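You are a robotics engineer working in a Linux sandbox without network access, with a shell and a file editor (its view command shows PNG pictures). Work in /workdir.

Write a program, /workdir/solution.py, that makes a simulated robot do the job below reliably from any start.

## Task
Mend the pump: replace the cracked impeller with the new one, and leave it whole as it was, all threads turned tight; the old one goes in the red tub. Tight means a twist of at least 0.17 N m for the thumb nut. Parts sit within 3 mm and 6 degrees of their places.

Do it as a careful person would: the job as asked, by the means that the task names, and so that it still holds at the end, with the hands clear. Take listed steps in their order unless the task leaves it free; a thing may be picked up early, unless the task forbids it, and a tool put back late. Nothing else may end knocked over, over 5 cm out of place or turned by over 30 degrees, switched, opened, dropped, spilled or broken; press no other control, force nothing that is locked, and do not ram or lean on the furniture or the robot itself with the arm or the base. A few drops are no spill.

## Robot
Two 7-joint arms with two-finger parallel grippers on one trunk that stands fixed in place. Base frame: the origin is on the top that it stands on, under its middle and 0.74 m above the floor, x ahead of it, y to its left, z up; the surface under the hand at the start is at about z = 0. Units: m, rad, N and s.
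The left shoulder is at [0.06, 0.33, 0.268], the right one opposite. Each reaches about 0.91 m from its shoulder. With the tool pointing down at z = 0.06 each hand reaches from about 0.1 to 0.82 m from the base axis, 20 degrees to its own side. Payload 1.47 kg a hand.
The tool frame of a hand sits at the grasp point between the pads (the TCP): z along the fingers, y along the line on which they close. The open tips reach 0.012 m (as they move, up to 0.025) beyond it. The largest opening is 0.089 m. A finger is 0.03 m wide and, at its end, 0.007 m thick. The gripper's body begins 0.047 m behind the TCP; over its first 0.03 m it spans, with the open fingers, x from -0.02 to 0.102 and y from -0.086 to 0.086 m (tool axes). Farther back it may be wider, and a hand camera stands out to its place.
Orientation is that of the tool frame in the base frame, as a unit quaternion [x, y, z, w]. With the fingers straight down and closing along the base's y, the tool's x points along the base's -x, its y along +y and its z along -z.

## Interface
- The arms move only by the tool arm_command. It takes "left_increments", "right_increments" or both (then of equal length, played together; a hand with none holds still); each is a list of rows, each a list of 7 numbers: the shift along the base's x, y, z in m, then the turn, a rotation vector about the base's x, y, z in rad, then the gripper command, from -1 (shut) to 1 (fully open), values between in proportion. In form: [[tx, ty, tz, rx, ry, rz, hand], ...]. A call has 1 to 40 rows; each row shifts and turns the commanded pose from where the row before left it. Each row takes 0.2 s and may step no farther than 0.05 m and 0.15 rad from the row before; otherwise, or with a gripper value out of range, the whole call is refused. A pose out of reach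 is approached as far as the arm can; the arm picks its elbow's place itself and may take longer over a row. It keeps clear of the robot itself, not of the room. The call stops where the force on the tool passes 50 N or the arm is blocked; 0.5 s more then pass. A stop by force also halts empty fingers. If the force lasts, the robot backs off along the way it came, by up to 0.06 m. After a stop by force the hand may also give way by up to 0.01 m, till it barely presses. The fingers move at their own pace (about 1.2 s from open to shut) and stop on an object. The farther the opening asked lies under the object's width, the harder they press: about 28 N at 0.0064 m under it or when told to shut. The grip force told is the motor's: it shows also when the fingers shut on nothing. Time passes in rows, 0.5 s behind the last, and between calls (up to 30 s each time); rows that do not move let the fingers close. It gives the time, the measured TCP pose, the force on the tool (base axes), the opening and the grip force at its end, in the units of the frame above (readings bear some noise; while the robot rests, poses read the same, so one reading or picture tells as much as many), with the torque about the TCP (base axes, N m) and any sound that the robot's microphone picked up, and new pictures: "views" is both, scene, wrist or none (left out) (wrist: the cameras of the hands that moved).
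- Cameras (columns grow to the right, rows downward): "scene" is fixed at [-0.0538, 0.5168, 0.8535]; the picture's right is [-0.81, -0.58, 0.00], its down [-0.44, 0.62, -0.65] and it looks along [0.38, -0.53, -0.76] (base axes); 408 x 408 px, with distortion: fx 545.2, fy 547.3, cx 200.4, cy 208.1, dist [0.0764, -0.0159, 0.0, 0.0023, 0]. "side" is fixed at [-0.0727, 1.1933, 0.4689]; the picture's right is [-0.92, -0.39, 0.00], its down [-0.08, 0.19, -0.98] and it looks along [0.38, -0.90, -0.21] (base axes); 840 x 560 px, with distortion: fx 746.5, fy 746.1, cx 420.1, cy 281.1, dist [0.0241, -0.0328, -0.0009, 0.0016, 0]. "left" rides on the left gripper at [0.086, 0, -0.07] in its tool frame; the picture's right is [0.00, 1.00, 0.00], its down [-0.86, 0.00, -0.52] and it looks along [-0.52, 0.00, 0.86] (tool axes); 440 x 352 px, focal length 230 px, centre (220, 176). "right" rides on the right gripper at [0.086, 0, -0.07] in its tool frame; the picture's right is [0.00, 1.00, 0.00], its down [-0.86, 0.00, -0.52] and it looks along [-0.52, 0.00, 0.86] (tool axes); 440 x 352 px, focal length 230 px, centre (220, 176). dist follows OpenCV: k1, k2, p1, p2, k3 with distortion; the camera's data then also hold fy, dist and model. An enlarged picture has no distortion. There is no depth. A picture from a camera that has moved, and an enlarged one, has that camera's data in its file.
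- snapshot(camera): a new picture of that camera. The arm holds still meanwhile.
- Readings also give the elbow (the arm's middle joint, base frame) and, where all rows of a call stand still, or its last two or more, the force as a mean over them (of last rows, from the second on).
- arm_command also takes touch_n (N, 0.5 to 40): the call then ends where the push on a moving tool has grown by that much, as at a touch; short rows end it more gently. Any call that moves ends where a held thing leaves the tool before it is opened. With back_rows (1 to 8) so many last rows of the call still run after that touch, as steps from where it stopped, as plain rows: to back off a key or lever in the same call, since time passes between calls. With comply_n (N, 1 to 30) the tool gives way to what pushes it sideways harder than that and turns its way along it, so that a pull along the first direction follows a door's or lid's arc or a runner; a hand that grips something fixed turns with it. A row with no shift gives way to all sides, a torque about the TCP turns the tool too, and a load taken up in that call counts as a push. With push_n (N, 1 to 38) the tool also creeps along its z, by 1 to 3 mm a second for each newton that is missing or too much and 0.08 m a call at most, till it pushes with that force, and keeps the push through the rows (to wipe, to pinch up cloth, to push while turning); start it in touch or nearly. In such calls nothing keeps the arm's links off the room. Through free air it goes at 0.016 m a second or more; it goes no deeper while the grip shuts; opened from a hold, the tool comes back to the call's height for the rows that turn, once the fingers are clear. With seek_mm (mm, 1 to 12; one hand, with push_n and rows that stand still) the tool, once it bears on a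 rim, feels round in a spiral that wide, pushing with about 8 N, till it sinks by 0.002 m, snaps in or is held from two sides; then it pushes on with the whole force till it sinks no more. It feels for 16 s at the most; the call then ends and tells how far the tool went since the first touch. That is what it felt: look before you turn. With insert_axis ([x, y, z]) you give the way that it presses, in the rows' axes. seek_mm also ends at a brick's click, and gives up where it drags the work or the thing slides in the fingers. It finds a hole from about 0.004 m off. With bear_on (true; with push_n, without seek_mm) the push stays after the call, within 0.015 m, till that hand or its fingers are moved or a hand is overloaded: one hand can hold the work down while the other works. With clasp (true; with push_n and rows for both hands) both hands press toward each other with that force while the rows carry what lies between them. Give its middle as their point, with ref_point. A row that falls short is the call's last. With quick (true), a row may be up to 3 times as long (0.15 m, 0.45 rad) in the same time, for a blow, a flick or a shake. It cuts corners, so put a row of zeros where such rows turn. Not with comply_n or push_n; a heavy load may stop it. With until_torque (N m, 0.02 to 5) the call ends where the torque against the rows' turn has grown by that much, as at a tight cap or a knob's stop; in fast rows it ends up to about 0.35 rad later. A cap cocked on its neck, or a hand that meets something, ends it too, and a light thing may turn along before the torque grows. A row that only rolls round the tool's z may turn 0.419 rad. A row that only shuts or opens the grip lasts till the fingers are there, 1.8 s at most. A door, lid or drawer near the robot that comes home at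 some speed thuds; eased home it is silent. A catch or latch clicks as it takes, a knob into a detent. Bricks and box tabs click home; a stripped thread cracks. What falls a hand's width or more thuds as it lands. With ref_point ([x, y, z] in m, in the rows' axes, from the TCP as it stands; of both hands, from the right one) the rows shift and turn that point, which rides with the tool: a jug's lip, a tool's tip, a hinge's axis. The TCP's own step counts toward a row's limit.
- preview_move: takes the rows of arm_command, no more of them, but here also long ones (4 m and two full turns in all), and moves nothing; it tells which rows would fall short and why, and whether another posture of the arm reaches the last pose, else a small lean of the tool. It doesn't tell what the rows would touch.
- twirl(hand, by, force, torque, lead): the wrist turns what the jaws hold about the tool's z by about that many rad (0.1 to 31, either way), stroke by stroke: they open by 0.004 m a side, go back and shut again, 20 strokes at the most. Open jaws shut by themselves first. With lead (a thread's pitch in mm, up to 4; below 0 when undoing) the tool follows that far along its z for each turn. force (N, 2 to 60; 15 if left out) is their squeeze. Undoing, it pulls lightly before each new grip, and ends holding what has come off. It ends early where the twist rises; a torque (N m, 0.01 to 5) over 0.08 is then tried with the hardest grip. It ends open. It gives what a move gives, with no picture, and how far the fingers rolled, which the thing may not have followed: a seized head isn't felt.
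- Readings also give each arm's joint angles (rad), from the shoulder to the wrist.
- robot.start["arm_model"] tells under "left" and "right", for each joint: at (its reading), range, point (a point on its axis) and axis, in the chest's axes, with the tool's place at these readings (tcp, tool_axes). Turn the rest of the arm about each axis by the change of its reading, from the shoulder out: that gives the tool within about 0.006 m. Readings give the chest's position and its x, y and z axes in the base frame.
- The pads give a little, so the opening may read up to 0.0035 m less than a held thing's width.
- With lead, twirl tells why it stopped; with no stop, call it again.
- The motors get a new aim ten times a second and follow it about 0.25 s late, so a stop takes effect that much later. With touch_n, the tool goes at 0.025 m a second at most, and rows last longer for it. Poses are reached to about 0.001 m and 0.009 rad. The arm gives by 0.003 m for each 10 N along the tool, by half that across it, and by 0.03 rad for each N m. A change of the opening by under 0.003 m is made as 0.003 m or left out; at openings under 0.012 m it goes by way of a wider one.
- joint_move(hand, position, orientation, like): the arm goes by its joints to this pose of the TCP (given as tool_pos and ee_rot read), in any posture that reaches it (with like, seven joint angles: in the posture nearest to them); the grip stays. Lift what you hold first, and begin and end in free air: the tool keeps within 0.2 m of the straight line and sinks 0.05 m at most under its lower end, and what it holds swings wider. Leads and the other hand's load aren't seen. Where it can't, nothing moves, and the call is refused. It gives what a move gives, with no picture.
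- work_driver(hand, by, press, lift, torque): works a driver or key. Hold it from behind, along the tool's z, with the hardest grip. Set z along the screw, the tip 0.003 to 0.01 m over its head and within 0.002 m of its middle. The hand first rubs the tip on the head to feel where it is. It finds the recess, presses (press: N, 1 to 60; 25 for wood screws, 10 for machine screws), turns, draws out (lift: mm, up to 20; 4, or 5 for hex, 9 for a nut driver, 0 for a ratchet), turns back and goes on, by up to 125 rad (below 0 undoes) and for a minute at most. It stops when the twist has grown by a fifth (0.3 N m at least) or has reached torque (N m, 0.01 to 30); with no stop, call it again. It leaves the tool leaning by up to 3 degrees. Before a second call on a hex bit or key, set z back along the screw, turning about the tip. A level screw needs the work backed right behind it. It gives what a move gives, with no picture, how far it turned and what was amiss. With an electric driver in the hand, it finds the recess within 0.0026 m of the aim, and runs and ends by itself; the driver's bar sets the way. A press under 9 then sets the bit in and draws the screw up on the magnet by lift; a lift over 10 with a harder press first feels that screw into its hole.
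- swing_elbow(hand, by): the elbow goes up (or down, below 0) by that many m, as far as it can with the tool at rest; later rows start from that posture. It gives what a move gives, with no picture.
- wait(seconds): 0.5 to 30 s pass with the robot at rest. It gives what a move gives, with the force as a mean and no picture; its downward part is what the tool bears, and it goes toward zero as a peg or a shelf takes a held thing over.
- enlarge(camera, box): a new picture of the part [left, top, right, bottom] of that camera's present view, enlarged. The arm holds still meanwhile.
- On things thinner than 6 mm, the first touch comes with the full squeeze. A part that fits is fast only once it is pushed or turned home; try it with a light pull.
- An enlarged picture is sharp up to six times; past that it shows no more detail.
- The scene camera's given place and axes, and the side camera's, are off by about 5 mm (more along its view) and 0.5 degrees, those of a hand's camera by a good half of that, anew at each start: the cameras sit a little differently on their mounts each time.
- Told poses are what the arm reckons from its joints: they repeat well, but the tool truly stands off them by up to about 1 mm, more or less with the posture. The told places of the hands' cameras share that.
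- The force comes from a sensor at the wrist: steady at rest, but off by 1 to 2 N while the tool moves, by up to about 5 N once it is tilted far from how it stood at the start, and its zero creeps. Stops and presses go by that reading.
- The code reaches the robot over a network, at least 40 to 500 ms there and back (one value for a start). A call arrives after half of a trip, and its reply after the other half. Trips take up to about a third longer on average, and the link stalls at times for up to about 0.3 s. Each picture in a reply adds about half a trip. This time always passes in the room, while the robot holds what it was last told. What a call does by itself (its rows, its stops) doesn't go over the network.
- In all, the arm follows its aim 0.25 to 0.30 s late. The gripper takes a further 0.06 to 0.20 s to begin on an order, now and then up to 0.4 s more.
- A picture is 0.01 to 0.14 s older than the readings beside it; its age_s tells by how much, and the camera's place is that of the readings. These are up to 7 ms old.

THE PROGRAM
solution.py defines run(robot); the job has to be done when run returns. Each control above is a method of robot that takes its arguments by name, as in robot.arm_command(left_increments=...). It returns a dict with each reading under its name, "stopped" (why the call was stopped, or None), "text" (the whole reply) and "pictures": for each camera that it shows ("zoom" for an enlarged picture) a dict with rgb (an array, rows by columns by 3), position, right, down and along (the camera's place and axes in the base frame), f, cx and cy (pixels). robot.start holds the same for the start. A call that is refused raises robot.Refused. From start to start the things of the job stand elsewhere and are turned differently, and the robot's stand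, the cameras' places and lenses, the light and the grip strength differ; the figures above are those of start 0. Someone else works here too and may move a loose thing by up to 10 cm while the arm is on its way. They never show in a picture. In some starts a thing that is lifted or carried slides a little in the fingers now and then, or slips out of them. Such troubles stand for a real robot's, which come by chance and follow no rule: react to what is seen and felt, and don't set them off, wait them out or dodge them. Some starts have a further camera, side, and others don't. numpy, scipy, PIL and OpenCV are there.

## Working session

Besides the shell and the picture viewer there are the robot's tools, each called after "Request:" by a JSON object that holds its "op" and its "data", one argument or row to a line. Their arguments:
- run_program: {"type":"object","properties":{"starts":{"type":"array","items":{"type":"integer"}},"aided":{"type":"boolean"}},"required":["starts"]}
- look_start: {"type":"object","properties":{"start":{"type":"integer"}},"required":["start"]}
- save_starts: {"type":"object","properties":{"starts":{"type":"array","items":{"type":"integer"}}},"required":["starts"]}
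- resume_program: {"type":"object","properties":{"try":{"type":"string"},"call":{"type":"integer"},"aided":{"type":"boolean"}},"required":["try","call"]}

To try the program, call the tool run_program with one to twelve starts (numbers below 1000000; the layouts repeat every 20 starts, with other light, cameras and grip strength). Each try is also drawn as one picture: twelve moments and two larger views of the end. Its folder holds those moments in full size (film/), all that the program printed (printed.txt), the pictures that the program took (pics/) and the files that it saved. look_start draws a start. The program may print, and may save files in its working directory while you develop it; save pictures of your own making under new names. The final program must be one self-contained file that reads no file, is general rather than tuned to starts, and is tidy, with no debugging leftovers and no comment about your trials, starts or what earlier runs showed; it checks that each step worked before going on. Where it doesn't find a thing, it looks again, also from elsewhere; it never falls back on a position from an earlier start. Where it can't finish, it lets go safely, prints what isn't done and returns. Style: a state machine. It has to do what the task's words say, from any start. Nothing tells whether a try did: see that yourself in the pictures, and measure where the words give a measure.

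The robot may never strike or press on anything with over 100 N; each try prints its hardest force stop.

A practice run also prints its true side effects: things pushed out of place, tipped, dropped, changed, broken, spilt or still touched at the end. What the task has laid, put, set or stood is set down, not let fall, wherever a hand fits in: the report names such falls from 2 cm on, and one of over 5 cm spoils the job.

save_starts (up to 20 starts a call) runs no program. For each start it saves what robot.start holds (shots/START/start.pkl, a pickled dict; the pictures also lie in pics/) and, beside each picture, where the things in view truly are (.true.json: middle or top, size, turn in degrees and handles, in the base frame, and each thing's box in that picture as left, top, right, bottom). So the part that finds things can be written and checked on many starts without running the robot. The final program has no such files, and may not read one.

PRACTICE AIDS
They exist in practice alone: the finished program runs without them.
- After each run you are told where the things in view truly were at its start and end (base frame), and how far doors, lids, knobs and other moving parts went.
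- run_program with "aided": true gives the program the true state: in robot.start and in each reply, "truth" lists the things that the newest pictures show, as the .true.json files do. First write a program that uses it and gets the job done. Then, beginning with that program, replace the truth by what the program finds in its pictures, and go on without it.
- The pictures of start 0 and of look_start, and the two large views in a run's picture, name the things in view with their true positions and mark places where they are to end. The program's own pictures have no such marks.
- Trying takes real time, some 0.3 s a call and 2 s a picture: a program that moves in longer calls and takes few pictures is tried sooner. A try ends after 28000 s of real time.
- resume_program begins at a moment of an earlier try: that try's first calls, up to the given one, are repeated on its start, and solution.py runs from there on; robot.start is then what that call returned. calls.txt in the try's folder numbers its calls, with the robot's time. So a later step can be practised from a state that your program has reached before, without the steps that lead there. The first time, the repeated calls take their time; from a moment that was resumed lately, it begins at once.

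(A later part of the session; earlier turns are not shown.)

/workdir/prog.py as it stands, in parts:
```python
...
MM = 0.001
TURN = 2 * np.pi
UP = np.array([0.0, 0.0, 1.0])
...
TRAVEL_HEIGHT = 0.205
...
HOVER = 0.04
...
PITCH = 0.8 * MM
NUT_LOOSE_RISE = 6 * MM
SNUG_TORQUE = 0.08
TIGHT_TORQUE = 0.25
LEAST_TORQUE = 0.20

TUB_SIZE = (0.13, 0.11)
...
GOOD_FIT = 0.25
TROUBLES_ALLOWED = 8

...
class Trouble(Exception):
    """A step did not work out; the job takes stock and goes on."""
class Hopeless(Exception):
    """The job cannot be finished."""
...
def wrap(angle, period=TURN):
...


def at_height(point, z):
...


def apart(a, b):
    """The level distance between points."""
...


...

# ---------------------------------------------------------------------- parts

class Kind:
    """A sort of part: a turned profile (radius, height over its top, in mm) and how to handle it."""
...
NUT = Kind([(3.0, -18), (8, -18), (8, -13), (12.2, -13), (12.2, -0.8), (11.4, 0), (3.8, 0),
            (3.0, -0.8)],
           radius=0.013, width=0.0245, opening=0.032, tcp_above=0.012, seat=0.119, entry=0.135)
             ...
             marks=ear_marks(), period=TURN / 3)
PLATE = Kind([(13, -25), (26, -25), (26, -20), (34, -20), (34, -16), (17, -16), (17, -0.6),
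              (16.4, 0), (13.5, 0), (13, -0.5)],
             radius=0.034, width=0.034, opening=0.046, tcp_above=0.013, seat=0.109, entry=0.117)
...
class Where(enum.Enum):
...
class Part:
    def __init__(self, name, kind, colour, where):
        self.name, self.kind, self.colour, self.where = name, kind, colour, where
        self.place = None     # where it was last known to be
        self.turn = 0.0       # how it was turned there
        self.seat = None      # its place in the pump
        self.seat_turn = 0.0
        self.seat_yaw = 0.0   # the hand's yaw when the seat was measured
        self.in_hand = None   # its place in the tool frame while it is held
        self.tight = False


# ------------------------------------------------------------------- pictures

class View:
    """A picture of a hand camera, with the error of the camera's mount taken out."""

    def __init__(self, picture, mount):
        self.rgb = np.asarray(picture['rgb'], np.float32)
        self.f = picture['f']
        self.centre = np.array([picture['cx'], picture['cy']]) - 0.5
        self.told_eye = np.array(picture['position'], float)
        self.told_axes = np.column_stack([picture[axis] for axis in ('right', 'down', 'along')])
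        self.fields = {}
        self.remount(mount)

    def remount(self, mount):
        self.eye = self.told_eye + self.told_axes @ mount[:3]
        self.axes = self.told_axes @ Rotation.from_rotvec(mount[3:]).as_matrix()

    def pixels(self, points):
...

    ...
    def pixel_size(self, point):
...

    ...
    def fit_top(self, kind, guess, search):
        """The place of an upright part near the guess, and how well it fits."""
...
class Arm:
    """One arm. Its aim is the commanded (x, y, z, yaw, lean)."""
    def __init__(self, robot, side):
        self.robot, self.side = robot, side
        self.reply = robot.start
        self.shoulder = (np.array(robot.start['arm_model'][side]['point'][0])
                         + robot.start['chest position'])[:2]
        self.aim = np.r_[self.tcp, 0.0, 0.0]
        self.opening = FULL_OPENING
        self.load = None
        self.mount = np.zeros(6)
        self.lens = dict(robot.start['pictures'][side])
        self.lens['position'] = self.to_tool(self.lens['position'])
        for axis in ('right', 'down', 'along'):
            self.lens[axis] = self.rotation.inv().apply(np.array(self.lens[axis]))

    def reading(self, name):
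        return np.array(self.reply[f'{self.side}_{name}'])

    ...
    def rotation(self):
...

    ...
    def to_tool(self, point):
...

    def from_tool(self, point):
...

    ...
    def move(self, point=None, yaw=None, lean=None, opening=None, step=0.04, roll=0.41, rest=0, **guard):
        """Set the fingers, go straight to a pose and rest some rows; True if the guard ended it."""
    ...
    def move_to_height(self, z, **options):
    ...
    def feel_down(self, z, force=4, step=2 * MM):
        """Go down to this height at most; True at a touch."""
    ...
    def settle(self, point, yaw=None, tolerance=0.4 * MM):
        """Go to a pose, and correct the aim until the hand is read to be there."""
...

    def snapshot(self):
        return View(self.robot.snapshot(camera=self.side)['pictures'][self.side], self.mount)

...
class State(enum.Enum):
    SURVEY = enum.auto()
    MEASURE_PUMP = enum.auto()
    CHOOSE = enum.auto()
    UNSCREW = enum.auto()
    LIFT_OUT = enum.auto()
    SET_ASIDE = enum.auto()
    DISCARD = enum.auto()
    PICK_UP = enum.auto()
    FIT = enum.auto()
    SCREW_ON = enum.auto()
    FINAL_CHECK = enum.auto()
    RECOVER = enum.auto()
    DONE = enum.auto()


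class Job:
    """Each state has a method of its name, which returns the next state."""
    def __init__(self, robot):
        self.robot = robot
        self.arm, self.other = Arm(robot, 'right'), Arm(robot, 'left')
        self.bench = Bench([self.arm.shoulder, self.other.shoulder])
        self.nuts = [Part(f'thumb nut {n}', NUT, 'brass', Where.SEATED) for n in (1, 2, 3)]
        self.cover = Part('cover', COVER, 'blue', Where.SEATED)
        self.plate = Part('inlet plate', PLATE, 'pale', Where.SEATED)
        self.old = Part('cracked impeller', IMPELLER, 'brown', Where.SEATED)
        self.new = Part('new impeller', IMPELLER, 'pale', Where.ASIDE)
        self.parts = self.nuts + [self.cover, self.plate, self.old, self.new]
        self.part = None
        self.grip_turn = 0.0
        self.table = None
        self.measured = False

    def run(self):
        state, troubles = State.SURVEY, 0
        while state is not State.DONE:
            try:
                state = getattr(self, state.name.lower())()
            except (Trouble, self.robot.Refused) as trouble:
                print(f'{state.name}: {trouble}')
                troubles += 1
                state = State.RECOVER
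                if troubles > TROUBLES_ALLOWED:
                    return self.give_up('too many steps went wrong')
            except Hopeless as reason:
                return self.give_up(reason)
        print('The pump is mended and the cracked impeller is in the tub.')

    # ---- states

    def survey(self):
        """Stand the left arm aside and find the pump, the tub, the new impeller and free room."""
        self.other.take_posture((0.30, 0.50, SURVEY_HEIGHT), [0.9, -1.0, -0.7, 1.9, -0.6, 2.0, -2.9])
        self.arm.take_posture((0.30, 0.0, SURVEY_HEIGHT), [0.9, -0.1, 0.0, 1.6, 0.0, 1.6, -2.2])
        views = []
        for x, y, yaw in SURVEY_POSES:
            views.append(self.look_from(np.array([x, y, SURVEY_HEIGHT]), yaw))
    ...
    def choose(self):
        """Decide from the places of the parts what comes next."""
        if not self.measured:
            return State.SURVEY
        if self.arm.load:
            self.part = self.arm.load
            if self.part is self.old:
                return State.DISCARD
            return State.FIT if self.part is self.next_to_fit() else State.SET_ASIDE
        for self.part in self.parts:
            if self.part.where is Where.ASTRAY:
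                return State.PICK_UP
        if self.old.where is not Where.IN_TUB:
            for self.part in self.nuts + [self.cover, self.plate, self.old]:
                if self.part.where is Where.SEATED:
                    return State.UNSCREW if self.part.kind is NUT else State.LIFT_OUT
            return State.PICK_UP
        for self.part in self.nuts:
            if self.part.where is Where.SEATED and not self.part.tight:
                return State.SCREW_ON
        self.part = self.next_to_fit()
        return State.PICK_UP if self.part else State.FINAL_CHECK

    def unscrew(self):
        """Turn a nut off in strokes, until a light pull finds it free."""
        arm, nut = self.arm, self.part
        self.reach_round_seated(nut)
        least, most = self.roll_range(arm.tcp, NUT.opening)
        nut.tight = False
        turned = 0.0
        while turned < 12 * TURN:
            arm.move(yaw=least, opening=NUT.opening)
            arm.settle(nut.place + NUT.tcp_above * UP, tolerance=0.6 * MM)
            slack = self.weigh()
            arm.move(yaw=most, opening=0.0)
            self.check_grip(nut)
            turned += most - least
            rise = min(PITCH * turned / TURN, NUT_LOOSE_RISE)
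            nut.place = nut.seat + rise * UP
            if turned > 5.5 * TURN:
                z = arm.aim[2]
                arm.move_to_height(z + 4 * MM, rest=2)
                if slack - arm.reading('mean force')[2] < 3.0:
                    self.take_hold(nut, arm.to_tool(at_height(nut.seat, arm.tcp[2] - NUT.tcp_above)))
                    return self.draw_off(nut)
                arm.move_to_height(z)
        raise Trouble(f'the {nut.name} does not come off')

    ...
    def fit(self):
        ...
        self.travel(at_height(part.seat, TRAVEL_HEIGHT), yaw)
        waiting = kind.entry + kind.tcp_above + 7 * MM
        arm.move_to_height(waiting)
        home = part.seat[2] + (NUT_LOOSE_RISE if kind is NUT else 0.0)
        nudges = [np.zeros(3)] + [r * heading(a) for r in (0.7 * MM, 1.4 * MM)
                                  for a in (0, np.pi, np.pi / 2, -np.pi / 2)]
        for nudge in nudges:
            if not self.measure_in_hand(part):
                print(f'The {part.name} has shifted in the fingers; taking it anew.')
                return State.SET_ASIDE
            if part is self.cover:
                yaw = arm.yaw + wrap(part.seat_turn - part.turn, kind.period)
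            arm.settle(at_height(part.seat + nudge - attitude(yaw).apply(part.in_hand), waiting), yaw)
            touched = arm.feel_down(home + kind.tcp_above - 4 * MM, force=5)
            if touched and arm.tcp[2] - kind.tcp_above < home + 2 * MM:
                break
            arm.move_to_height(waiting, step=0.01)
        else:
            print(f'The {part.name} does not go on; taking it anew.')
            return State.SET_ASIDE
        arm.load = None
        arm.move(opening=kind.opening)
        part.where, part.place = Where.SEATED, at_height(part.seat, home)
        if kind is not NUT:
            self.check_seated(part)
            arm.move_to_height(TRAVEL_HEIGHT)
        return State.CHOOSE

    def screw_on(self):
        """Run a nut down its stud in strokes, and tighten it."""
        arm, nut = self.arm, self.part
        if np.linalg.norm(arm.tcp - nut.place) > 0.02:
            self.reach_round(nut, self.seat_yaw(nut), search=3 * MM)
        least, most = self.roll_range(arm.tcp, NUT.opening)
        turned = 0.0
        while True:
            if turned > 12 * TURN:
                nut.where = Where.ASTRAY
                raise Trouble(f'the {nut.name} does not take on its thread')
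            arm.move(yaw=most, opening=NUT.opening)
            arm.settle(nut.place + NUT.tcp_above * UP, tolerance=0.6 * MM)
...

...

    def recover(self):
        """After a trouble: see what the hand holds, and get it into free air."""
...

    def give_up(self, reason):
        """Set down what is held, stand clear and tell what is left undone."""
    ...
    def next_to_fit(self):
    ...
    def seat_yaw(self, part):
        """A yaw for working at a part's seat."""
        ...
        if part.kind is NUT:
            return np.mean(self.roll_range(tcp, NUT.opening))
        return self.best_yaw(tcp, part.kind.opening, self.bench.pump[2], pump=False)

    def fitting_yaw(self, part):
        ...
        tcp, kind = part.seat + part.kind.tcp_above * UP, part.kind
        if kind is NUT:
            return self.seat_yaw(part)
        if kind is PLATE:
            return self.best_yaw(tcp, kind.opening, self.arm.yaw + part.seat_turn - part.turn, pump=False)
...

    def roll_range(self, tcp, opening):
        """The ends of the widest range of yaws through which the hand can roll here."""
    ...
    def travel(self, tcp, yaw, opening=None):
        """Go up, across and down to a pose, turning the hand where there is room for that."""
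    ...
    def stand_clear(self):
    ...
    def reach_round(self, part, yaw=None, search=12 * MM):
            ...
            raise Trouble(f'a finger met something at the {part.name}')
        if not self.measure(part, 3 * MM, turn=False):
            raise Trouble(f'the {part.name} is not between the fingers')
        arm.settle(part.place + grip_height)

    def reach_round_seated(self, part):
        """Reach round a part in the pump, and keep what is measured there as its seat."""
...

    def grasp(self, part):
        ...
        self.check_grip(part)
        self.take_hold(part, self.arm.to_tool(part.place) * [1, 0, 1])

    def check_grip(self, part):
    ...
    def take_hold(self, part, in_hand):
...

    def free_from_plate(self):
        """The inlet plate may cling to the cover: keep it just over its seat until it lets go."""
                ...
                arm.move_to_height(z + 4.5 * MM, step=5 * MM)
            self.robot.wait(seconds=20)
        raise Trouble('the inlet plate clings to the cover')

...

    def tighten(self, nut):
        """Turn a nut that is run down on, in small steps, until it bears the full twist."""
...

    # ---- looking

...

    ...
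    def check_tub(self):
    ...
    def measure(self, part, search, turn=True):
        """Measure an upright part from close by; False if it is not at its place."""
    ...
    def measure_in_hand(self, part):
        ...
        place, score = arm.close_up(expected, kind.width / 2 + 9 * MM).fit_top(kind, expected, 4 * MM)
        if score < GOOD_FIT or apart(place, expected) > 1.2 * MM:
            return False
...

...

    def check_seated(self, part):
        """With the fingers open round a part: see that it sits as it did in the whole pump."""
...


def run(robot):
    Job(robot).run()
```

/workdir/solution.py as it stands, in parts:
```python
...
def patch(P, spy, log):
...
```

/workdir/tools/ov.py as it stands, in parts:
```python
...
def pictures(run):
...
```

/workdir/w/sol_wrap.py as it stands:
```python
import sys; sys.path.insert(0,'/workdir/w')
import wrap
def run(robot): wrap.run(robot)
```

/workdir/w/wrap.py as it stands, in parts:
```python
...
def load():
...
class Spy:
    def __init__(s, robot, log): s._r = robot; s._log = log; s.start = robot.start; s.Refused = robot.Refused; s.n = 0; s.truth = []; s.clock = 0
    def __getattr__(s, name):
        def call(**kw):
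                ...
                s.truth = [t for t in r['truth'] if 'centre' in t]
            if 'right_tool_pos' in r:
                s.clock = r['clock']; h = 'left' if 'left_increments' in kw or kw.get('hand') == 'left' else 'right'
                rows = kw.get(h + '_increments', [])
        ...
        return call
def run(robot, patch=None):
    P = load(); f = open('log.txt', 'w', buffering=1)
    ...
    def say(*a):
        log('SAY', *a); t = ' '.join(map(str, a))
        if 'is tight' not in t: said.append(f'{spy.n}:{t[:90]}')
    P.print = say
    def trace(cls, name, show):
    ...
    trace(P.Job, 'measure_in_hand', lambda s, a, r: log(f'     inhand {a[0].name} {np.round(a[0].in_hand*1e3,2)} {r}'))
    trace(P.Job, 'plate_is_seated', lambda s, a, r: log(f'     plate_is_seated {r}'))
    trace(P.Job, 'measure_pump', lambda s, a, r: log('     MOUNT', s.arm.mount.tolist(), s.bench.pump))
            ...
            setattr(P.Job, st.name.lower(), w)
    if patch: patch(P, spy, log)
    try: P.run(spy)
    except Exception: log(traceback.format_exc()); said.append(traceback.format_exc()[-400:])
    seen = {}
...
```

```bash
cd /workdir && python - <<'E'
import sys,re,glob,json; sys.path[:0]=['/workdir','/workdir/w','/workdir/tools']
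import numpy as np, ov, v1
np.set_printoptions(precision=2,suppress=True,linewidth=200)
for run in ['034_start3','034_start5']:
    mount,pics=ov.pictures(run)
    log=open(f'runs/{run}/log.txt').read()
    P={int(n):(np.array(eval(p)),float(y)) for n,p,y in re.findall(r'#(\d+) r .*? p=(\[.*?\]) yaw=(\S+)',log)}
    for n,(f,b) in list(pics.items())[::3]:
        pic=v1.load(f); tcp,yaw=P[max(k for k in P if k<n)]
        A=np.column_stack([pic[k] for k in('right','down','along')])
        T=np.array([[0,1,0],[-.856,0,-.517],[-.517,0,.856]]).T   # camera axes in tool frame
        Rt=A@T.T
        print(n,'%.2f'%yaw,(np.array(pic['position'])-tcp-Rt@[0.086,0,-0.07])*1e3, Rt[:2,2]*1e3)
E
ls runs/034_start3/pics | head; cat runs/034_start3/pics/$(ls runs/034_start3/pics | grep zoom.json | head -1); python - <<'E'
import pickle,numpy as np
from scipy.spatial.transform import Rotation as R
for s in (3,5,11):
    d=pickle.load(open(f'/workdir/shots/{s}/start.pkl','rb'))
    for h in('right','left'):
        p=d['pictures'][h]; r=R.from_quat(d[h+'_ee_rot']).inv()
        print(s,h,np.round(r.apply(np.array(p['position'])-d[h+'_tool_pos'])*1e3,2),np.round(r.apply(np.array(p['along'])),4),np.round(r.apply(np.array(p['right'])),4),p['f'],p['cx'],p['cy'])
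E
```

```text
8 0.79 [-1.18  1.13  0.03] [-0.94 -1.72]
16 2.37 [-0.94  1.36 -0.13] [-3.32 -0.64]
29 1.27 [-1.16  1.2  -0.49] [-0.55  0.37]
36 2.08 [-0.81  0.99 -0.14] [-1.26  0.24]
44 -2.57 [-0.77  1.24  0.05] [ 0.13 -1.35]
51 -1.76 [-1.15  1.68 -0.2 ] [4.28 0.26]
59 -0.13 [-0.96  1.4  -0.14] [1.86 0.51]
66 0.68 [-1.15  1.31 -0.6 ] [ 3.56 -0.61]
8 0.84 [ 0.22  1.81 -1.04] [ 2.38 -1.09]
16 2.41 [0.92 1.64 0.27] [0.98 2.5 ]
28 1.15 [ 0.35  1.42 -0.36] [3.24 1.62]
35 1.97 [ 0.53  1.61 -0.08] [-3.47 -2.46]
43 -2.69 [ 0.93  1.57 -0.22] [ 3.75 -4.56]
50 -1.88 [ 0.52  1.87 -0.07] [1.99 2.52]
58 -0.24 [ 0.16  1.89 -0.06] [ 1.32 -1.6 ]
65 0.57 [ 0.43  1.65 -0.17] [ 1.09 -3.21]
000_left.json
000_left.png
000_right.json
000_right.png
000_scene.json
000_scene.png
000_side.json
000_side.png
005_right.json
005_right.png
{"position": [0.2107, -0.0059, 0.3102], "right": [-0.7086, 0.7056, -0.0006], "down": [0.6045, 0.6075, 0.5153], "along": [0.364, 0.3649, -0.857], "f": 562.2, "cx": 224.9, "cy": 240.8, "age_s": 0.024}3 right [ 87.2    1.24 -70.  ] [-5.154e-01 -2.000e-04  8.570e-01] [7.e-04 1.e+00 7.e-04] 230.0 220.0 176.0
3 left [ 86.3  -0.7 -71.1] [-5.167e-01 -5.000e-04  8.562e-01] [-3.e-04  1.e+00  4.e-04] 230.0 220.0 176.0
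5 right [ 86.     1.67 -69.7 ] [-5.182e-01 -5.000e-04  8.553e-01] [1.e-04 1.e+00 8.e-04] 230.0 220.0 176.0
5 left [ 86.8   -0.73 -71.3 ] [-5.189e-01 -6.000e-04  8.549e-01] [0.0014 1.     0.0015] 230.0 220.0 176.0
11 right [ 87.2  -0.7 -69.9] [-0.5189 -0.0014  0.8548] [4.0e-04 1.0e+00 1.8e-03] 230.0 220.0 176.0
11 left [ 85.9   0.1 -70.6] [-5.188e-01 -6.000e-04  8.549e-01] [5.0e-04 1.0e+00 1.1e-03] 230.0 220.0 176.0
```

```bash
cd /workdir && cp prog.py w/prog_v2.py && python - <<'E'
s=open('prog.py').read()
def rep(a,b,n=1):
    global s
    assert s.count(a)>=1,a
    assert n!=1 or s.count(a)==1,a
    s=s.replace(a,b)
def between(a,b,new):
    global s
    i=s.index(a); j=s.index(b,i); s=s[:i]+new+s[j:]

rep('''SNUG_TORQUE = 0.08
TIGHT_TORQUE = 0.25
LEAST_TORQUE = 0.20
''','''NUT_PLAY = 0.2 * MM
SNUG_TORQUE = 0.08
TORQUE_ROUNDS = (SNUG_TORQUE, 0.16, 0.25, 0.25)
LEAST_TORQUE = 0.20
''')
rep('''PLATE = Kind([(13, -25), (26, -25), (26, -20), (34, -20), (34, -16), (17, -16), (17, -0.6),
              (16.4, 0), (13.5, 0), (13, -0.5)],''','''PLATE = Kind([(12, -25), (26, -25), (26, -20), (34, -20), (34, -16), (17, -16), (17, -0.6),
              (16.4, 0), (12.4, 0), (12, -0.5)],''')
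rep('''        self.tight = False


''','''        self.run_down = False
        self.tight = False


''')
between('''    def __init__(self, picture, mount):''','''    def remount''','''    def __init__(self, picture, told_eye, told_axes, mount):
        self.rgb = np.asarray(picture['rgb'], np.float32)
        self.f = picture['f']
        self.centre = np.array([picture['cx'], picture['cy']]) - 0.5
        self.told_eye, self.told_axes = told_eye, told_axes
        self.fields = {}
        self.remount(mount)

''')
between('''        self.lens = dict(robot.start''','''    def reading''','''        self.lens = robot.start['pictures'][side]
        self.lens_place = self.to_tool(self.lens['position'])
        self.lens_axes = self.rotation.inv().apply([self.lens[axis] for axis in ('right', 'down', 'along')])

''')
between('''    def snapshot(self):''','''

# ------''','''    def rest(self, seconds=0.5):
        self.reply = self.robot.wait(seconds=seconds)

    def view(self, picture):
        """A picture of this hand's camera, placed by the arm's own readings."""
        return View(picture, self.from_tool(self.lens_place), self.rotation.apply(self.lens_axes).T, self.mount)

    def snapshot(self):
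        self.rest()
        return self.view(self.robot.snapshot(camera=self.side)['pictures'][self.side])

    def close_up(self, point, half):
        """An enlarged picture that reaches `half` to each side of the point."""
        self.rest()
        whole = self.view(self.lens)
        size = np.array(whole.rgb.shape[1::-1])
        span = size * np.clip(2 * half / whole.pixel_size(point) / size[1], 1 / 6, 1)
        corner = np.clip(whole.pixels(point) - span / 2, 0, size - span)
        box = [int(round(edge)) for edge in (*corner, *(corner + span))]
        return self.view(self.robot.enlarge(camera=self.side, box=box)['pictures']['zoom'])
''')
rep('''    SCREW_ON = enum.auto()
''','''    RUN_DOWN = enum.auto()
    TIGHTEN = enum.auto()
''')
rep('''            if self.part.where is Where.SEATED and not self.part.tight:
                return State.SCREW_ON
        self.part = self.next_to_fit()
        return State.PICK_UP if self.part else State.FINAL_CHECK
''','''            if self.part.where is Where.SEATED and not self.part.run_down:
                return State.RUN_DOWN
        self.part = self.next_to_fit()
        if self.part:
            return State.PICK_UP
        return State.FINAL_CHECK if all(nut.tight for nut in self.nuts) else State.TIGHTEN
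''')
rep('''        nut.tight = False
        turned = 0.0
        while turned < 12 * TURN:''','''        nut.run_down = nut.tight = False
        turned = 0.0
        while turned < 12 * TURN:''')
rep('''                    self.take_hold(nut, arm.to_tool(at_height(nut.seat, arm.tcp[2] - NUT.tcp_above)))
''','''                    self.take_hold(nut, NUT.tcp_above * UP)
''')
rep('''                print(f'The {part.name} has shifted in the fingers; taking it anew.')
                return State.SET_ASIDE
''','''                return self.take_anew(part, 'has shifted in the fingers')
''')
rep('''            print(f'The {part.name} does not go on; taking it anew.')
            return State.SET_ASIDE
''','''            return self.take_anew(part, 'does not go on')
''')
rep('''        if kind is not NUT:
            self.check_seated(part)
            arm.move_to_height(TRAVEL_HEIGHT)
        return State.CHOOSE
''','''        if kind is not NUT:
            self.check_seated(part)
            arm.move_to_height(TRAVEL_HEIGHT)
        return State.CHOOSE
''')
between('''    def screw_on(self):''','''    def recover(self):''','''    def run_down(self):
        """Turn a nut down until it all but touches the cover: any further, alone, it would tip the cover."""
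        arm, nut = self.arm, self.part
        if np.linalg.norm(arm.tcp - nut.place) > 0.02:
            self.go_round(nut)
        least, most = self.roll_range(arm.tcp, NUT.opening)
        first = np.clip(nut.seat_yaw, least + 0.8, most)
        turned, snug = 0.0, False
        while turned < 12 * TURN:
            arm.move(yaw=first, opening=NUT.opening)
            arm.settle(nut.place + NUT.tcp_above * UP, tolerance=0.6 * MM)
            rise = self.gauge(nut)
            if rise < NUT_PLAY + 0.05 * MM or (snug and rise < 1 * MM):
                nut.run_down = True
                arm.move_to_height(arm.aim[2] + HOVER, step=0.015)
                return State.CHOOSE
            if snug:
                break
            arm.move_to_height(arm.aim[2] - 1 * MM, opening=0.0)
            self.check_grip(nut)
            last = max(least, first - TURN * (rise - NUT_PLAY) / PITCH)
            snug = arm.move(yaw=last, roll=0.2 if rise < 2 * PITCH else 0.41, until_torque=0.1)
            turned += first - arm.aim[3]
            nut.place = nut.place - PITCH * (first - arm.aim[3]) / TURN * UP
        raise Trouble(f'the {nut.name} does not run down its thread')

    def tighten(self):
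        """Go round the nuts with a rising twist, so that the cover is drawn down evenly."""
        for torque in TORQUE_ROUNDS:
            for _ in range(8):
                twists = [self.twist(nut, torque) for nut in self.nuts]
                if min(twists) >= min(torque, LEAST_TORQUE):
                    break
            else:
                raise Trouble(f'a nut bears only {min(twists):.2f} N m')
        for nut, twist in zip(self.nuts, twists):
            nut.tight = True
            print(f'The {nut.name} is tight: {twist:.2f} N m.')
        return State.CHOOSE

    def final_check(self):
        """See that the nuts and the cover sit as they did, look into the tub and stand clear."""
        for part in self.nuts + [self.cover]:
            self.go_round(part)
            self.check_seated(part)
        self.check_tub()
        self.stand_clear()
        return State.DONE

''')
rep('''            return np.mean(self.roll_range(tcp, NUT.opening))
''','''            return self.roll_range(tcp, NUT.opening)[1] - 0.1
''')
rep('''        if kind is NUT:
            return self.seat_yaw(part)
''','''        if kind is NUT:
            return part.seat_yaw
''')
rep('''    def reach_round_seated(self, part):''','''    def go_round(self, part):
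        """Bring the open fingers round a part in the pump, turned as when its seat was measured."""
        arm, kind = self.arm, part.kind
        tcp = part.place + kind.tcp_above * UP
        if apart(arm.tcp, tcp) > 2 * MM:
            self.travel(tcp + 0.03 * UP, part.seat_yaw, kind.opening)
        if arm.feel_down(tcp[2], step=5 * MM):
            raise Trouble(f'a finger met something at the {part.name}')

    def reach_round_seated(self, part):''')
rep('''        self.take_hold(part, self.arm.to_tool(part.place) * [1, 0, 1])
''','''        if not self.measure(part, 3 * MM, turn=False):
            raise Trouble(f'the {part.name} does not sit right in the fingers')
        self.take_hold(part, self.arm.to_tool(part.place))
''')
rep('''    def free_from_plate(self):''','''    def take_anew(self, part, reason):
        print(f'The {part.name} {reason}; taking it anew.')
        self.count_trouble()
        return State.SET_ASIDE

    def free_from_plate(self):''')
rep("            self.robot.wait(seconds=20)\n","            arm.rest(20)\n")
between('''    def tighten(self, nut):''','''    # ---- looking''','''    def twist(self, nut, torque):
        """Turn a nut on in small steps, by 1 rad at most, until it bears this torque; the torque reached."""
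        arm = self.arm
        self.go_round(nut)
        arm.settle(nut.place + NUT.tcp_above * UP, tolerance=0.6 * MM)
        slack, last = arm.reading('wrist_torque')[2], arm.aim[3] - 1.0
        arm.move(opening=0.0, rest=1)
        self.check_grip(nut)
        twists = [0.0]
        while twists[-1] < torque and arm.aim[3] > last:
            if len(twists) > 5 and LEAST_TORQUE < twists[-1] < twists[-5] + 0.015:
                break
            arm.move(yaw=arm.aim[3] - np.clip(torque - twists[-1] + 0.02, 0.03, 0.1))
            twists.append(arm.reading('wrist_torque')[2] - slack)
        arm.move_to_height(arm.aim[2] + 0.03, opening=NUT.opening, step=0.015)
        return max(twists)

''')
rep("apart(place, expected) > 1.2 * MM","apart(place, expected) > 1.5 * MM")
between('''    def check_seated(self, part):''','''

def run(robot):''','''    def gauge(self, part):
        """With the fingers open round a part on its seat's axis: how far over its seat it is."""
        view = self.arm.close_up(part.place, part.kind.width / 2 + 9 * MM)
        place, score = view.fit_top(part.kind, part.place, 4 * MM)
        ray = place - view.eye
        top = view.eye + ray * ((part.seat - view.eye)[:2] @ ray[:2]) / (ray[:2] @ ray[:2])
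        if score < GOOD_FIT or apart(top, part.seat) > 1.5 * MM:
            part.where = Where.ASTRAY
            raise Trouble(f'the {part.name} is not in its place')
        part.place = at_height(part.seat, top[2])
        return top[2] - part.seat[2]

    def check_seated(self, part):
        if abs(self.gauge(part)) > 1.5 * MM:
            part.where = Where.ASTRAY
            raise Trouble(f'the {part.name} does not sit down in its place')
        part.place = part.seat
''')
between('''    def run(self):
        state, troubles''','''    # ---- states''','''    def run(self, state=State.SURVEY):
        try:
            while state is not State.DONE:
                try:
                    state = getattr(self, state.name.lower())()
                except (Trouble, self.robot.Refused) as trouble:
                    print(f'{state.name}: {trouble}')
                    self.count_trouble()
                    state = State.RECOVER
        except Hopeless as reason:
            return self.give_up(reason)
        print('The pump is mended and the cracked impeller is in the tub.')

    def count_trouble(self):
        self.troubles += 1
        if self.troubles > TROUBLES_ALLOWED:
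            raise Hopeless('too many steps went wrong')

''')
rep('''        self.measured = False

''','''        self.measured = False
        self.troubles = 0

''')
rep("TROUBLES_ALLOWED = 8","TROUBLES_ALLOWED = 5")
open('prog.py','w').write(s)

w=open('w/wrap.py').read()
w=w.replace("def run(robot, patch=None):","""def pickler(P, spy):
    named = {n: getattr(P, n) for n in ('NUT', 'COVER', 'PLATE', 'IMPELLER')}; named['robot'] = spy
    class Pk(pickle.Pickler):
        def persistent_id(s, o): return next((n for n, v in named.items() if o is v), None)
    class Un(pickle.Unpickler):
        def persistent_load(s, n): return named[n]
    return Pk, Un
def run(robot, patch=None, resume=None):""")
w=w.replace("    if patch: patch(P, spy, log)\n    try: P.run(spy)\n","""    Pk, Un = pickler(P, spy); choose = P.Job.choose
    def ch(self):
        with open(f'job_{spy.n}.pkl', 'wb') as g: Pk(g).dump(self)
        return choose(self)
    P.Job.choose = ch
    trace(P.Job, 'gauge', lambda s, a, r: log(f'     gauge {a[0].name} {r*1e3:.2f}'))
    trace(P.Job, 'twist', lambda s, a, r: log(f'     twist {a[0].name} {a[1]} -> {r:.2f}'))
    view = P.Arm.view
    def vw(self, picture):
        v = view(self, picture)
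        if picture is not self.lens:
            with open(f'view_{spy.n}.pkl', 'wb') as g: pickle.dump(dict(rgb=picture['rgb'], f=picture['f'], cx=picture['cx'], cy=picture['cy'], eye=v.told_eye, axes=v.told_axes, mount=self.mount, truth=spy.truth, tcp=self.tcp, rot=self.rotation.as_quat()), g)
        return v
    P.Arm.view = vw
    if patch: patch(P, spy, log)
    try:
        if resume:
            job = Un(open(f'/workdir/runs/{resume[0]}/job_{resume[1]}.pkl', 'rb')).load(); spy.n = resume[1]; job.troubles = 0
            job.run(P.State.CHOOSE)
        else: P.run(spy)
""")
w=w.replace("            if 'right_tool_pos' in r:\n","            if name == 'wait' and kw['seconds'] < 1: pass\n            elif 'right_tool_pos' in r:\n")
w=w.replace("if 'is tight' not in t: said","if 'is tight' not in t and 'is mended' not in t: said")
open('w/wrap.py','w').write(w)
E
cp w/sol_wrap.py solution.py; python -c "import prog"; df -h /workdir | tail -1; du -sh runs; nproc
```

```text
/dev/vda        252G  2.2G   79G   3% /
758M	runs
2
```

Request:
{"op": "run_program", "data": {
  "starts": [3,11,5,2],
  "aided": true
}}

```text
start 3: the program ran to its end; ended at 1314 s after 878 calls; force stops 0; side effects: none; picture: runs/035_start3/film.png
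truly, at the start (base frame, m): new impeller middle [0.241, -0.086, 0.018], turned -134.0 degrees; inlet plate middle [0.274, 0.05, 0.097], turned -90.0 degrees; pump cover middle [0.287, 0.05, 0.116], turned -90.0 degrees; thumb nut middle [0.326, 0.05, 0.11], turned -90.0 degrees; thumb nut middle [0.248, 0.095, 0.11], turned -90.0 degrees; thumb nut middle [0.248, 0.005, 0.11], turned -90.0 degrees; cracked impeller middle [0.274, 0.05, 0.088], turned -90.0 degrees; red tub top [0.334, -0.331, 0.004], turned -92.0 degrees; leaflet middle [0.533, 0.062, 0.133], turned -75.0 degrees; red tub middle [0.334, -0.331, 0.018], turned -92.0 degrees
truly, at the end (base frame, m): new impeller middle [0.274, 0.051, 0.088], turned -90.0 degrees; inlet plate middle [0.274, 0.051, 0.097], turned -90.0 degrees; pump cover middle [0.287, 0.05, 0.116], turned -91.0 degrees; thumb nut middle [0.326, 0.05, 0.11], turned 66.0 degrees; thumb nut middle [0.248, 0.095, 0.11], turned 156.0 degrees; thumb nut middle [0.248, 0.005, 0.11], turned 21.0 degrees; cracked impeller middle [0.336, -0.334, 0.022], turned -46.0 degrees; red tub top [0.334, -0.331, 0.004], turned -92.0 degrees; red tub middle [0.334, -0.331, 0.018], turned -92.0 degrees; leaflet middle [0.533, 0.062, 0.133], turned -75.0 degrees
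341:The inlet plate does not go on; taking it anew.

start 11: the program ran to its end; ended at 1121 s after 749 calls; force stops 0; side effects: none; picture: runs/035_start11/film.png
truly, at the start (base frame, m): new impeller middle [0.437, 0.076, 0.018], turned -179.0 degrees; inlet plate middle [0.324, 0.05, 0.097], turned -90.0 degrees; pump cover middle [0.337, 0.05, 0.116], turned -90.0 degrees; thumb nut middle [0.376, 0.05, 0.11], turned -90.0 degrees; thumb nut middle [0.298, 0.095, 0.11], turned -90.0 degrees; thumb nut middle [0.298, 0.005, 0.11], turned -90.0 degrees; cracked impeller middle [0.324, 0.05, 0.088], turned -90.0 degrees; red tub top [0.366, -0.183, 0.004], turned -119.0 degrees; red tub middle [0.366, -0.183, 0.018], turned -119.0 degrees
truly, at the end (base frame, m): new impeller middle [0.325, 0.05, 0.088], turned 3.0 degrees; inlet plate middle [0.324, 0.051, 0.097], turned -90.0 degrees; pump cover middle [0.338, 0.05, 0.116], turned -91.0 degrees; thumb nut middle [0.376, 0.05, 0.11], turned 3.0 degrees; thumb nut middle [0.298, 0.095, 0.11], turned 78.0 degrees; thumb nut middle [0.298, 0.005, 0.11], turned 37.0 degrees; cracked impeller middle [0.369, -0.183, 0.022], turned -113.0 degrees; red tub top [0.366, -0.183, 0.004], turned -119.0 degrees; red tub middle [0.366, -0.183, 0.018], turned -119.0 degrees

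start 5: the program ran to its end; ended at 1120 s after 739 calls; force stops 0; side effects: none; picture: runs/035_start5/film.png
truly, at the start (base frame, m): new impeller middle [0.409, 0.093, 0.018], turned -85.0 degrees; inlet plate middle [0.324, 0.2, 0.097], turned -90.0 degrees; pump cover middle [0.337, 0.2, 0.116], turned -90.0 degrees; thumb nut middle [0.376, 0.2, 0.11], turned -90.0 degrees; thumb nut middle [0.298, 0.245, 0.11], turned -90.0 degrees; thumb nut middle [0.298, 0.155, 0.11], turned -90.0 degrees; red tub top [0.169, 0.034, 0.004], turned 23.0 degrees; red tub middle [0.169, 0.034, 0.018], turned 23.0 degrees; leaflet middle [0.588, 0.199, 0.133], turned -89.0 degrees
truly, at the end (base frame, m): new impeller middle [0.324, 0.2, 0.088], turned 179.0 degrees; inlet plate middle [0.325, 0.2, 0.097], turned -89.0 degrees; pump cover middle [0.338, 0.199, 0.116], turned -90.0 degrees; thumb nut middle [0.376, 0.2, 0.11], turned 30.0 degrees; thumb nut middle [0.298, 0.245, 0.11], turned 71.0 degrees; thumb nut middle [0.298, 0.155, 0.11], turned 142.0 degrees; cracked impeller middle [0.173, 0.034, 0.022], turned -113.0 degrees; red tub top [0.169, 0.034, 0.004], turned 23.0 degrees; red tub middle [0.169, 0.034, 0.018], turned 23.0 degrees

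start 2: the program ran to its end; ended at 1379 s after 823 calls; force stops 0; side effects: none; picture: runs/035_start2/film.png
truly, at the start (base frame, m): new impeller middle [0.17, -0.065, 0.018], turned 0.0 degrees; inlet plate middle [0.274, 0.1, 0.097], turned -90.0 degrees; pump cover middle [0.287, 0.1, 0.116], turned -90.0 degrees; thumb nut middle [0.326, 0.1, 0.11], turned -90.0 degrees; thumb nut middle [0.248, 0.145, 0.11], turned -90.0 degrees; thumb nut middle [0.248, 0.055, 0.11], turned -90.0 degrees; cracked impeller middle [0.274, 0.1, 0.088], turned -90.0 degrees; red tub top [0.415, -0.242, 0.004], turned -77.0 degrees; red tub middle [0.415, -0.242, 0.018], turned -77.0 degrees; leaflet middle [0.595, 0.183, 0.133], turned -96.0 degrees
truly, at the end (base frame, m): new impeller middle [0.274, 0.101, 0.088], turned 0.0 degrees; inlet plate middle [0.274, 0.1, 0.097], turned -90.0 degrees; pump cover middle [0.286, 0.1, 0.116], turned -90.0 degrees; thumb nut middle [0.326, 0.1, 0.11], turned 41.0 degrees; thumb nut middle [0.248, 0.145, 0.11], turned 45.0 degrees; thumb nut middle [0.248, 0.055, 0.11], turned 179.0 degrees; cracked impeller middle [0.419, -0.244, 0.022], turned -135.0 degrees; red tub top [0.415, -0.242, 0.004], turned -77.0 degrees; red tub middle [0.415, -0.242, 0.018], turned -77.0 degrees
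443:The thumb nut 2 has shifted in the fingers; taking it anew.
```

```bash
cd /workdir; for s in 3 11 5 2; do echo "== $s"; grep -h "gauge\|twist\|inhand\|plate_is" runs/035_start$s/log.txt | sed -e 's/^ *//' -e 's/thumb nut /n/' -e 's/gauge /g:/' -e 's/twist /t:/' -e 's/inhand /ih:/' -e 's/plate_is_seated /ps:/' -e 's/  */ /g' -e 's/ -> />/' -e 's/new impeller/imp/' -e 's/inlet plate/pl/' -e 's/True/T/' -e 's/False/F/' | tr '\n' '|' | cut -c1-2200; echo; grep -i "sound\|crack\|thud\|click" runs/035_start$s/log.txt | grep -v "cracked imp" | head -3; done
```

```text
== 3
ps:F|ps:T|ps:T|ih:imp [-0.33 0.04 10.5 ] T|g:imp 0.45|ih:pl [ 1.4 0.07 12.3 ] T|ih:pl [ 1.8 -0.01 12. ] T|ih:pl [ 2.1 -0.01 11.8 ] T|ih:pl [ 2.3 -0.01 11.6 ] T|ih:pl [ 2.6 0.01 11.3 ] T|ih:pl [ 2.8 -0.09 11. ] T|ih:pl [ 2.72 0.01 11.1 ] T|ih:pl [ 2.82 0.11 11.1 ] T|ih:pl [ 2.92 -0.1 11. ] T|ih:pl [-0.15 -0.07 13.4 ] T|g:pl -0.10|ih:cover [-1.15 -0.22 4.1 ] T|g:cover -0.25|ih:n1 [ 1. -0.21 11.4 ] T|ih:n1 [ 0.92 -0.26 11.5 ] T|ih:n1 [ 1.31 -0.14 11.1 ] T|g:n1 6.11|g:n1 4.92|g:n1 3.86|g:n1 3.16|g:n1 2.72|g:n1 1.30|g:n1 0.41|g:n1 0.44|g:n1 0.18|ih:n2 [ 0.54 -0.24 12.9 ] T|g:n2 5.85|g:n2 4.64|g:n2 3.84|g:n2 3.38|g:n2 1.99|g:n2 0.99|g:n2 0.39|g:n2 -0.14|ih:n3 [-0.86 -0.3 12.6 ] T|g:n3 6.00|g:n3 5.09|g:n3 4.60|g:n3 3.61|g:n3 2.37|g:n3 1.55|g:n3 0.73|g:n3 0.16|t:n1 0.08>0.10|t:n2 0.08>0.02|t:n3 0.08>0.10|t:n1 0.08>0.21|t:n2 0.08>0.11|t:n3 0.08>0.10|t:n1 0.16>0.22|t:n2 0.16>0.17|t:n3 0.16>0.22|t:n1 0.25>0.33|t:n2 0.25>0.29|t:n3 0.25>0.27|t:n1 0.25>0.38|t:n2 0.25>0.26|t:n3 0.25>0.35|g:n1 0.10|g:n2 -0.36|g:n3 0.08|g:cover -0.17|

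== 11
ps:F|ps:T|ps:T|ih:imp [0.49 0.08 9. ] T|g:imp 0.37|ih:pl [-0.1 0.23 13.8 ] T|g:pl -0.30|ih:cover [-0.05 0.17 3.2 ] T|g:cover -0.26|ih:n1 [ 0.03 -0.07 12. ] T|g:n1 6.42|g:n1 5.05|g:n1 4.12|g:n1 3.41|g:n1 2.63|g:n1 1.80|g:n1 0.92|g:n1 0.09|ih:n2 [ 0.31 0. 11. ] T|g:n2 6.00|g:n2 5.01|g:n2 4.22|g:n2 3.31|g:n2 1.97|g:n2 1.13|g:n2 0.64|g:n2 0.50|ih:n3 [-0.53 -0.14 12.1 ] T|g:n3 5.31|g:n3 4.28|g:n3 3.98|g:n3 2.45|g:n3 2.42|g:n3 1.26|g:n3 0.26|g:n3 0.84|g:n3 -0.86|t:n1 0.08>0.37|t:n2 0.08>0.08|t:n3 0.08>0.09|t:n1 0.16>0.40|t:n2 0.16>0.16|t:n3 0.16>0.16|t:n1 0.25>0.48|t:n2 0.25>0.25|t:n3 0.25>0.28|t:n1 0.25>0.42|t:n2 0.25>0.25|t:n3 0.25>0.31|g:n1 0.21|g:n2 -0.40|g:n3 -0.62|g:cover 0.68|

== 5
ps:F|ps:T|ps:T|ih:imp [-0.1 -0.2 10. ] T|g:imp 0.36|ih:pl [-0.24 -0.15 12.8 ] T|g:pl 0.87|ih:cover [ 1.11 -0.22 2.4 ] T|g:cover 0.40|ih:n1 [-0.42 -0.4 12.5 ] T|g:n1 6.26|g:n1 5.34|g:n1 4.39|g:n1 3.69|g:n1 3.51|g:n1 1.96|g:n1 1.32|g:n1 0.51|g:n1 -0.10|ih:n2 [-0.16 0.13 12.3 ] T|g:n2 6.27|g:n2 5.19|g:n2 4.72|g:n2 3.57|g:n2 3.03|g:n2 1.82|g:n2 1.22|g:n2 0.42|ih:n3 [-0.91 0.18 12.3 ] T|g:n3 6.00|g:n3 5.19|g:n3 4.03|g:n3 3.62|g:n3 2.47|g:n3 1.79|g:n3 0.63|g:n3 0.35|g:n3 0.27|g:n3 0.09|t:n1 0.08>0.27|t:n2 0.08>0.09|t:n3 0.08>0.10|t:n1 0.16>0.49|t:n2 0.16>0.21|t:n3 0.16>0.16|t:n1 0.25>0.45|t:n2 0.25>0.28|t:n3 0.25>0.33|t:n1 0.25>0.46|t:n2 0.25>0.33|t:n3 0.25>0.39|g:n1 0.11|g:n2 0.82|g:n3 0.23|g:cover 0.66|

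== 2
ps:F|ps:F|ps:T|ps:T|ih:imp [-0.04 0.07 10. ] T|g:imp -0.39|ih:pl [-0.12 -0.09 13. ] T|g:pl 0.30|ih:cover [-0.15 -0.05 3.3 ] T|g:cover -0.18|ih:n1 [-0.43 0.13 12.1 ] T|g:n1 6.21|g:n1 5.23|g:n1 4.62|g:n1 3.72|g:n1 2.75|g:n1 1.79|g:n1 1.32|g:n1 0.09|ih:n2 [-0.16 0.18 12.4 ] T|ih:n2 [-0.16 0.18 12.4 ] F|ih:n2 [ 0.04 -0.21 12.6 ] T|g:n2 5.58|g:n2 4.55|g:n2 3.95|g:n2 3.36|g:n2 2.27|g:n2 1.40|g:n2 0.73|g:n2 0.13|ih:n3 [-1. 0.21 11.8 ] T|g:n3 5.93|g:n3 4.99|g:n3 4.27|g:n3 3.19|g:n3 2.26|g:n3 1.47|g:n3 0.60|g:n3 0.13|t:n1 0.08>0.04|t:n2 0.08>0.02|t:n3 0.08>0.10|t:n1 0.08>0.12|t:n2 0.08>0.11|t:n3 0.08>0.12|t:n1 0.16>0.28|t:n2 0.16>0.17|t:n3 0.16>0.23|t:n1 0.25>0.27|t:n2 0.25>0.27|t:n3 0.25>0.28|t:n1 0.25>0.27|t:n2 0.25>0.26|t:n3 0.25>0.25|g:n1 -0.30|g:n2 -0.43|g:n3 0.06|g:cover -0.63|
```

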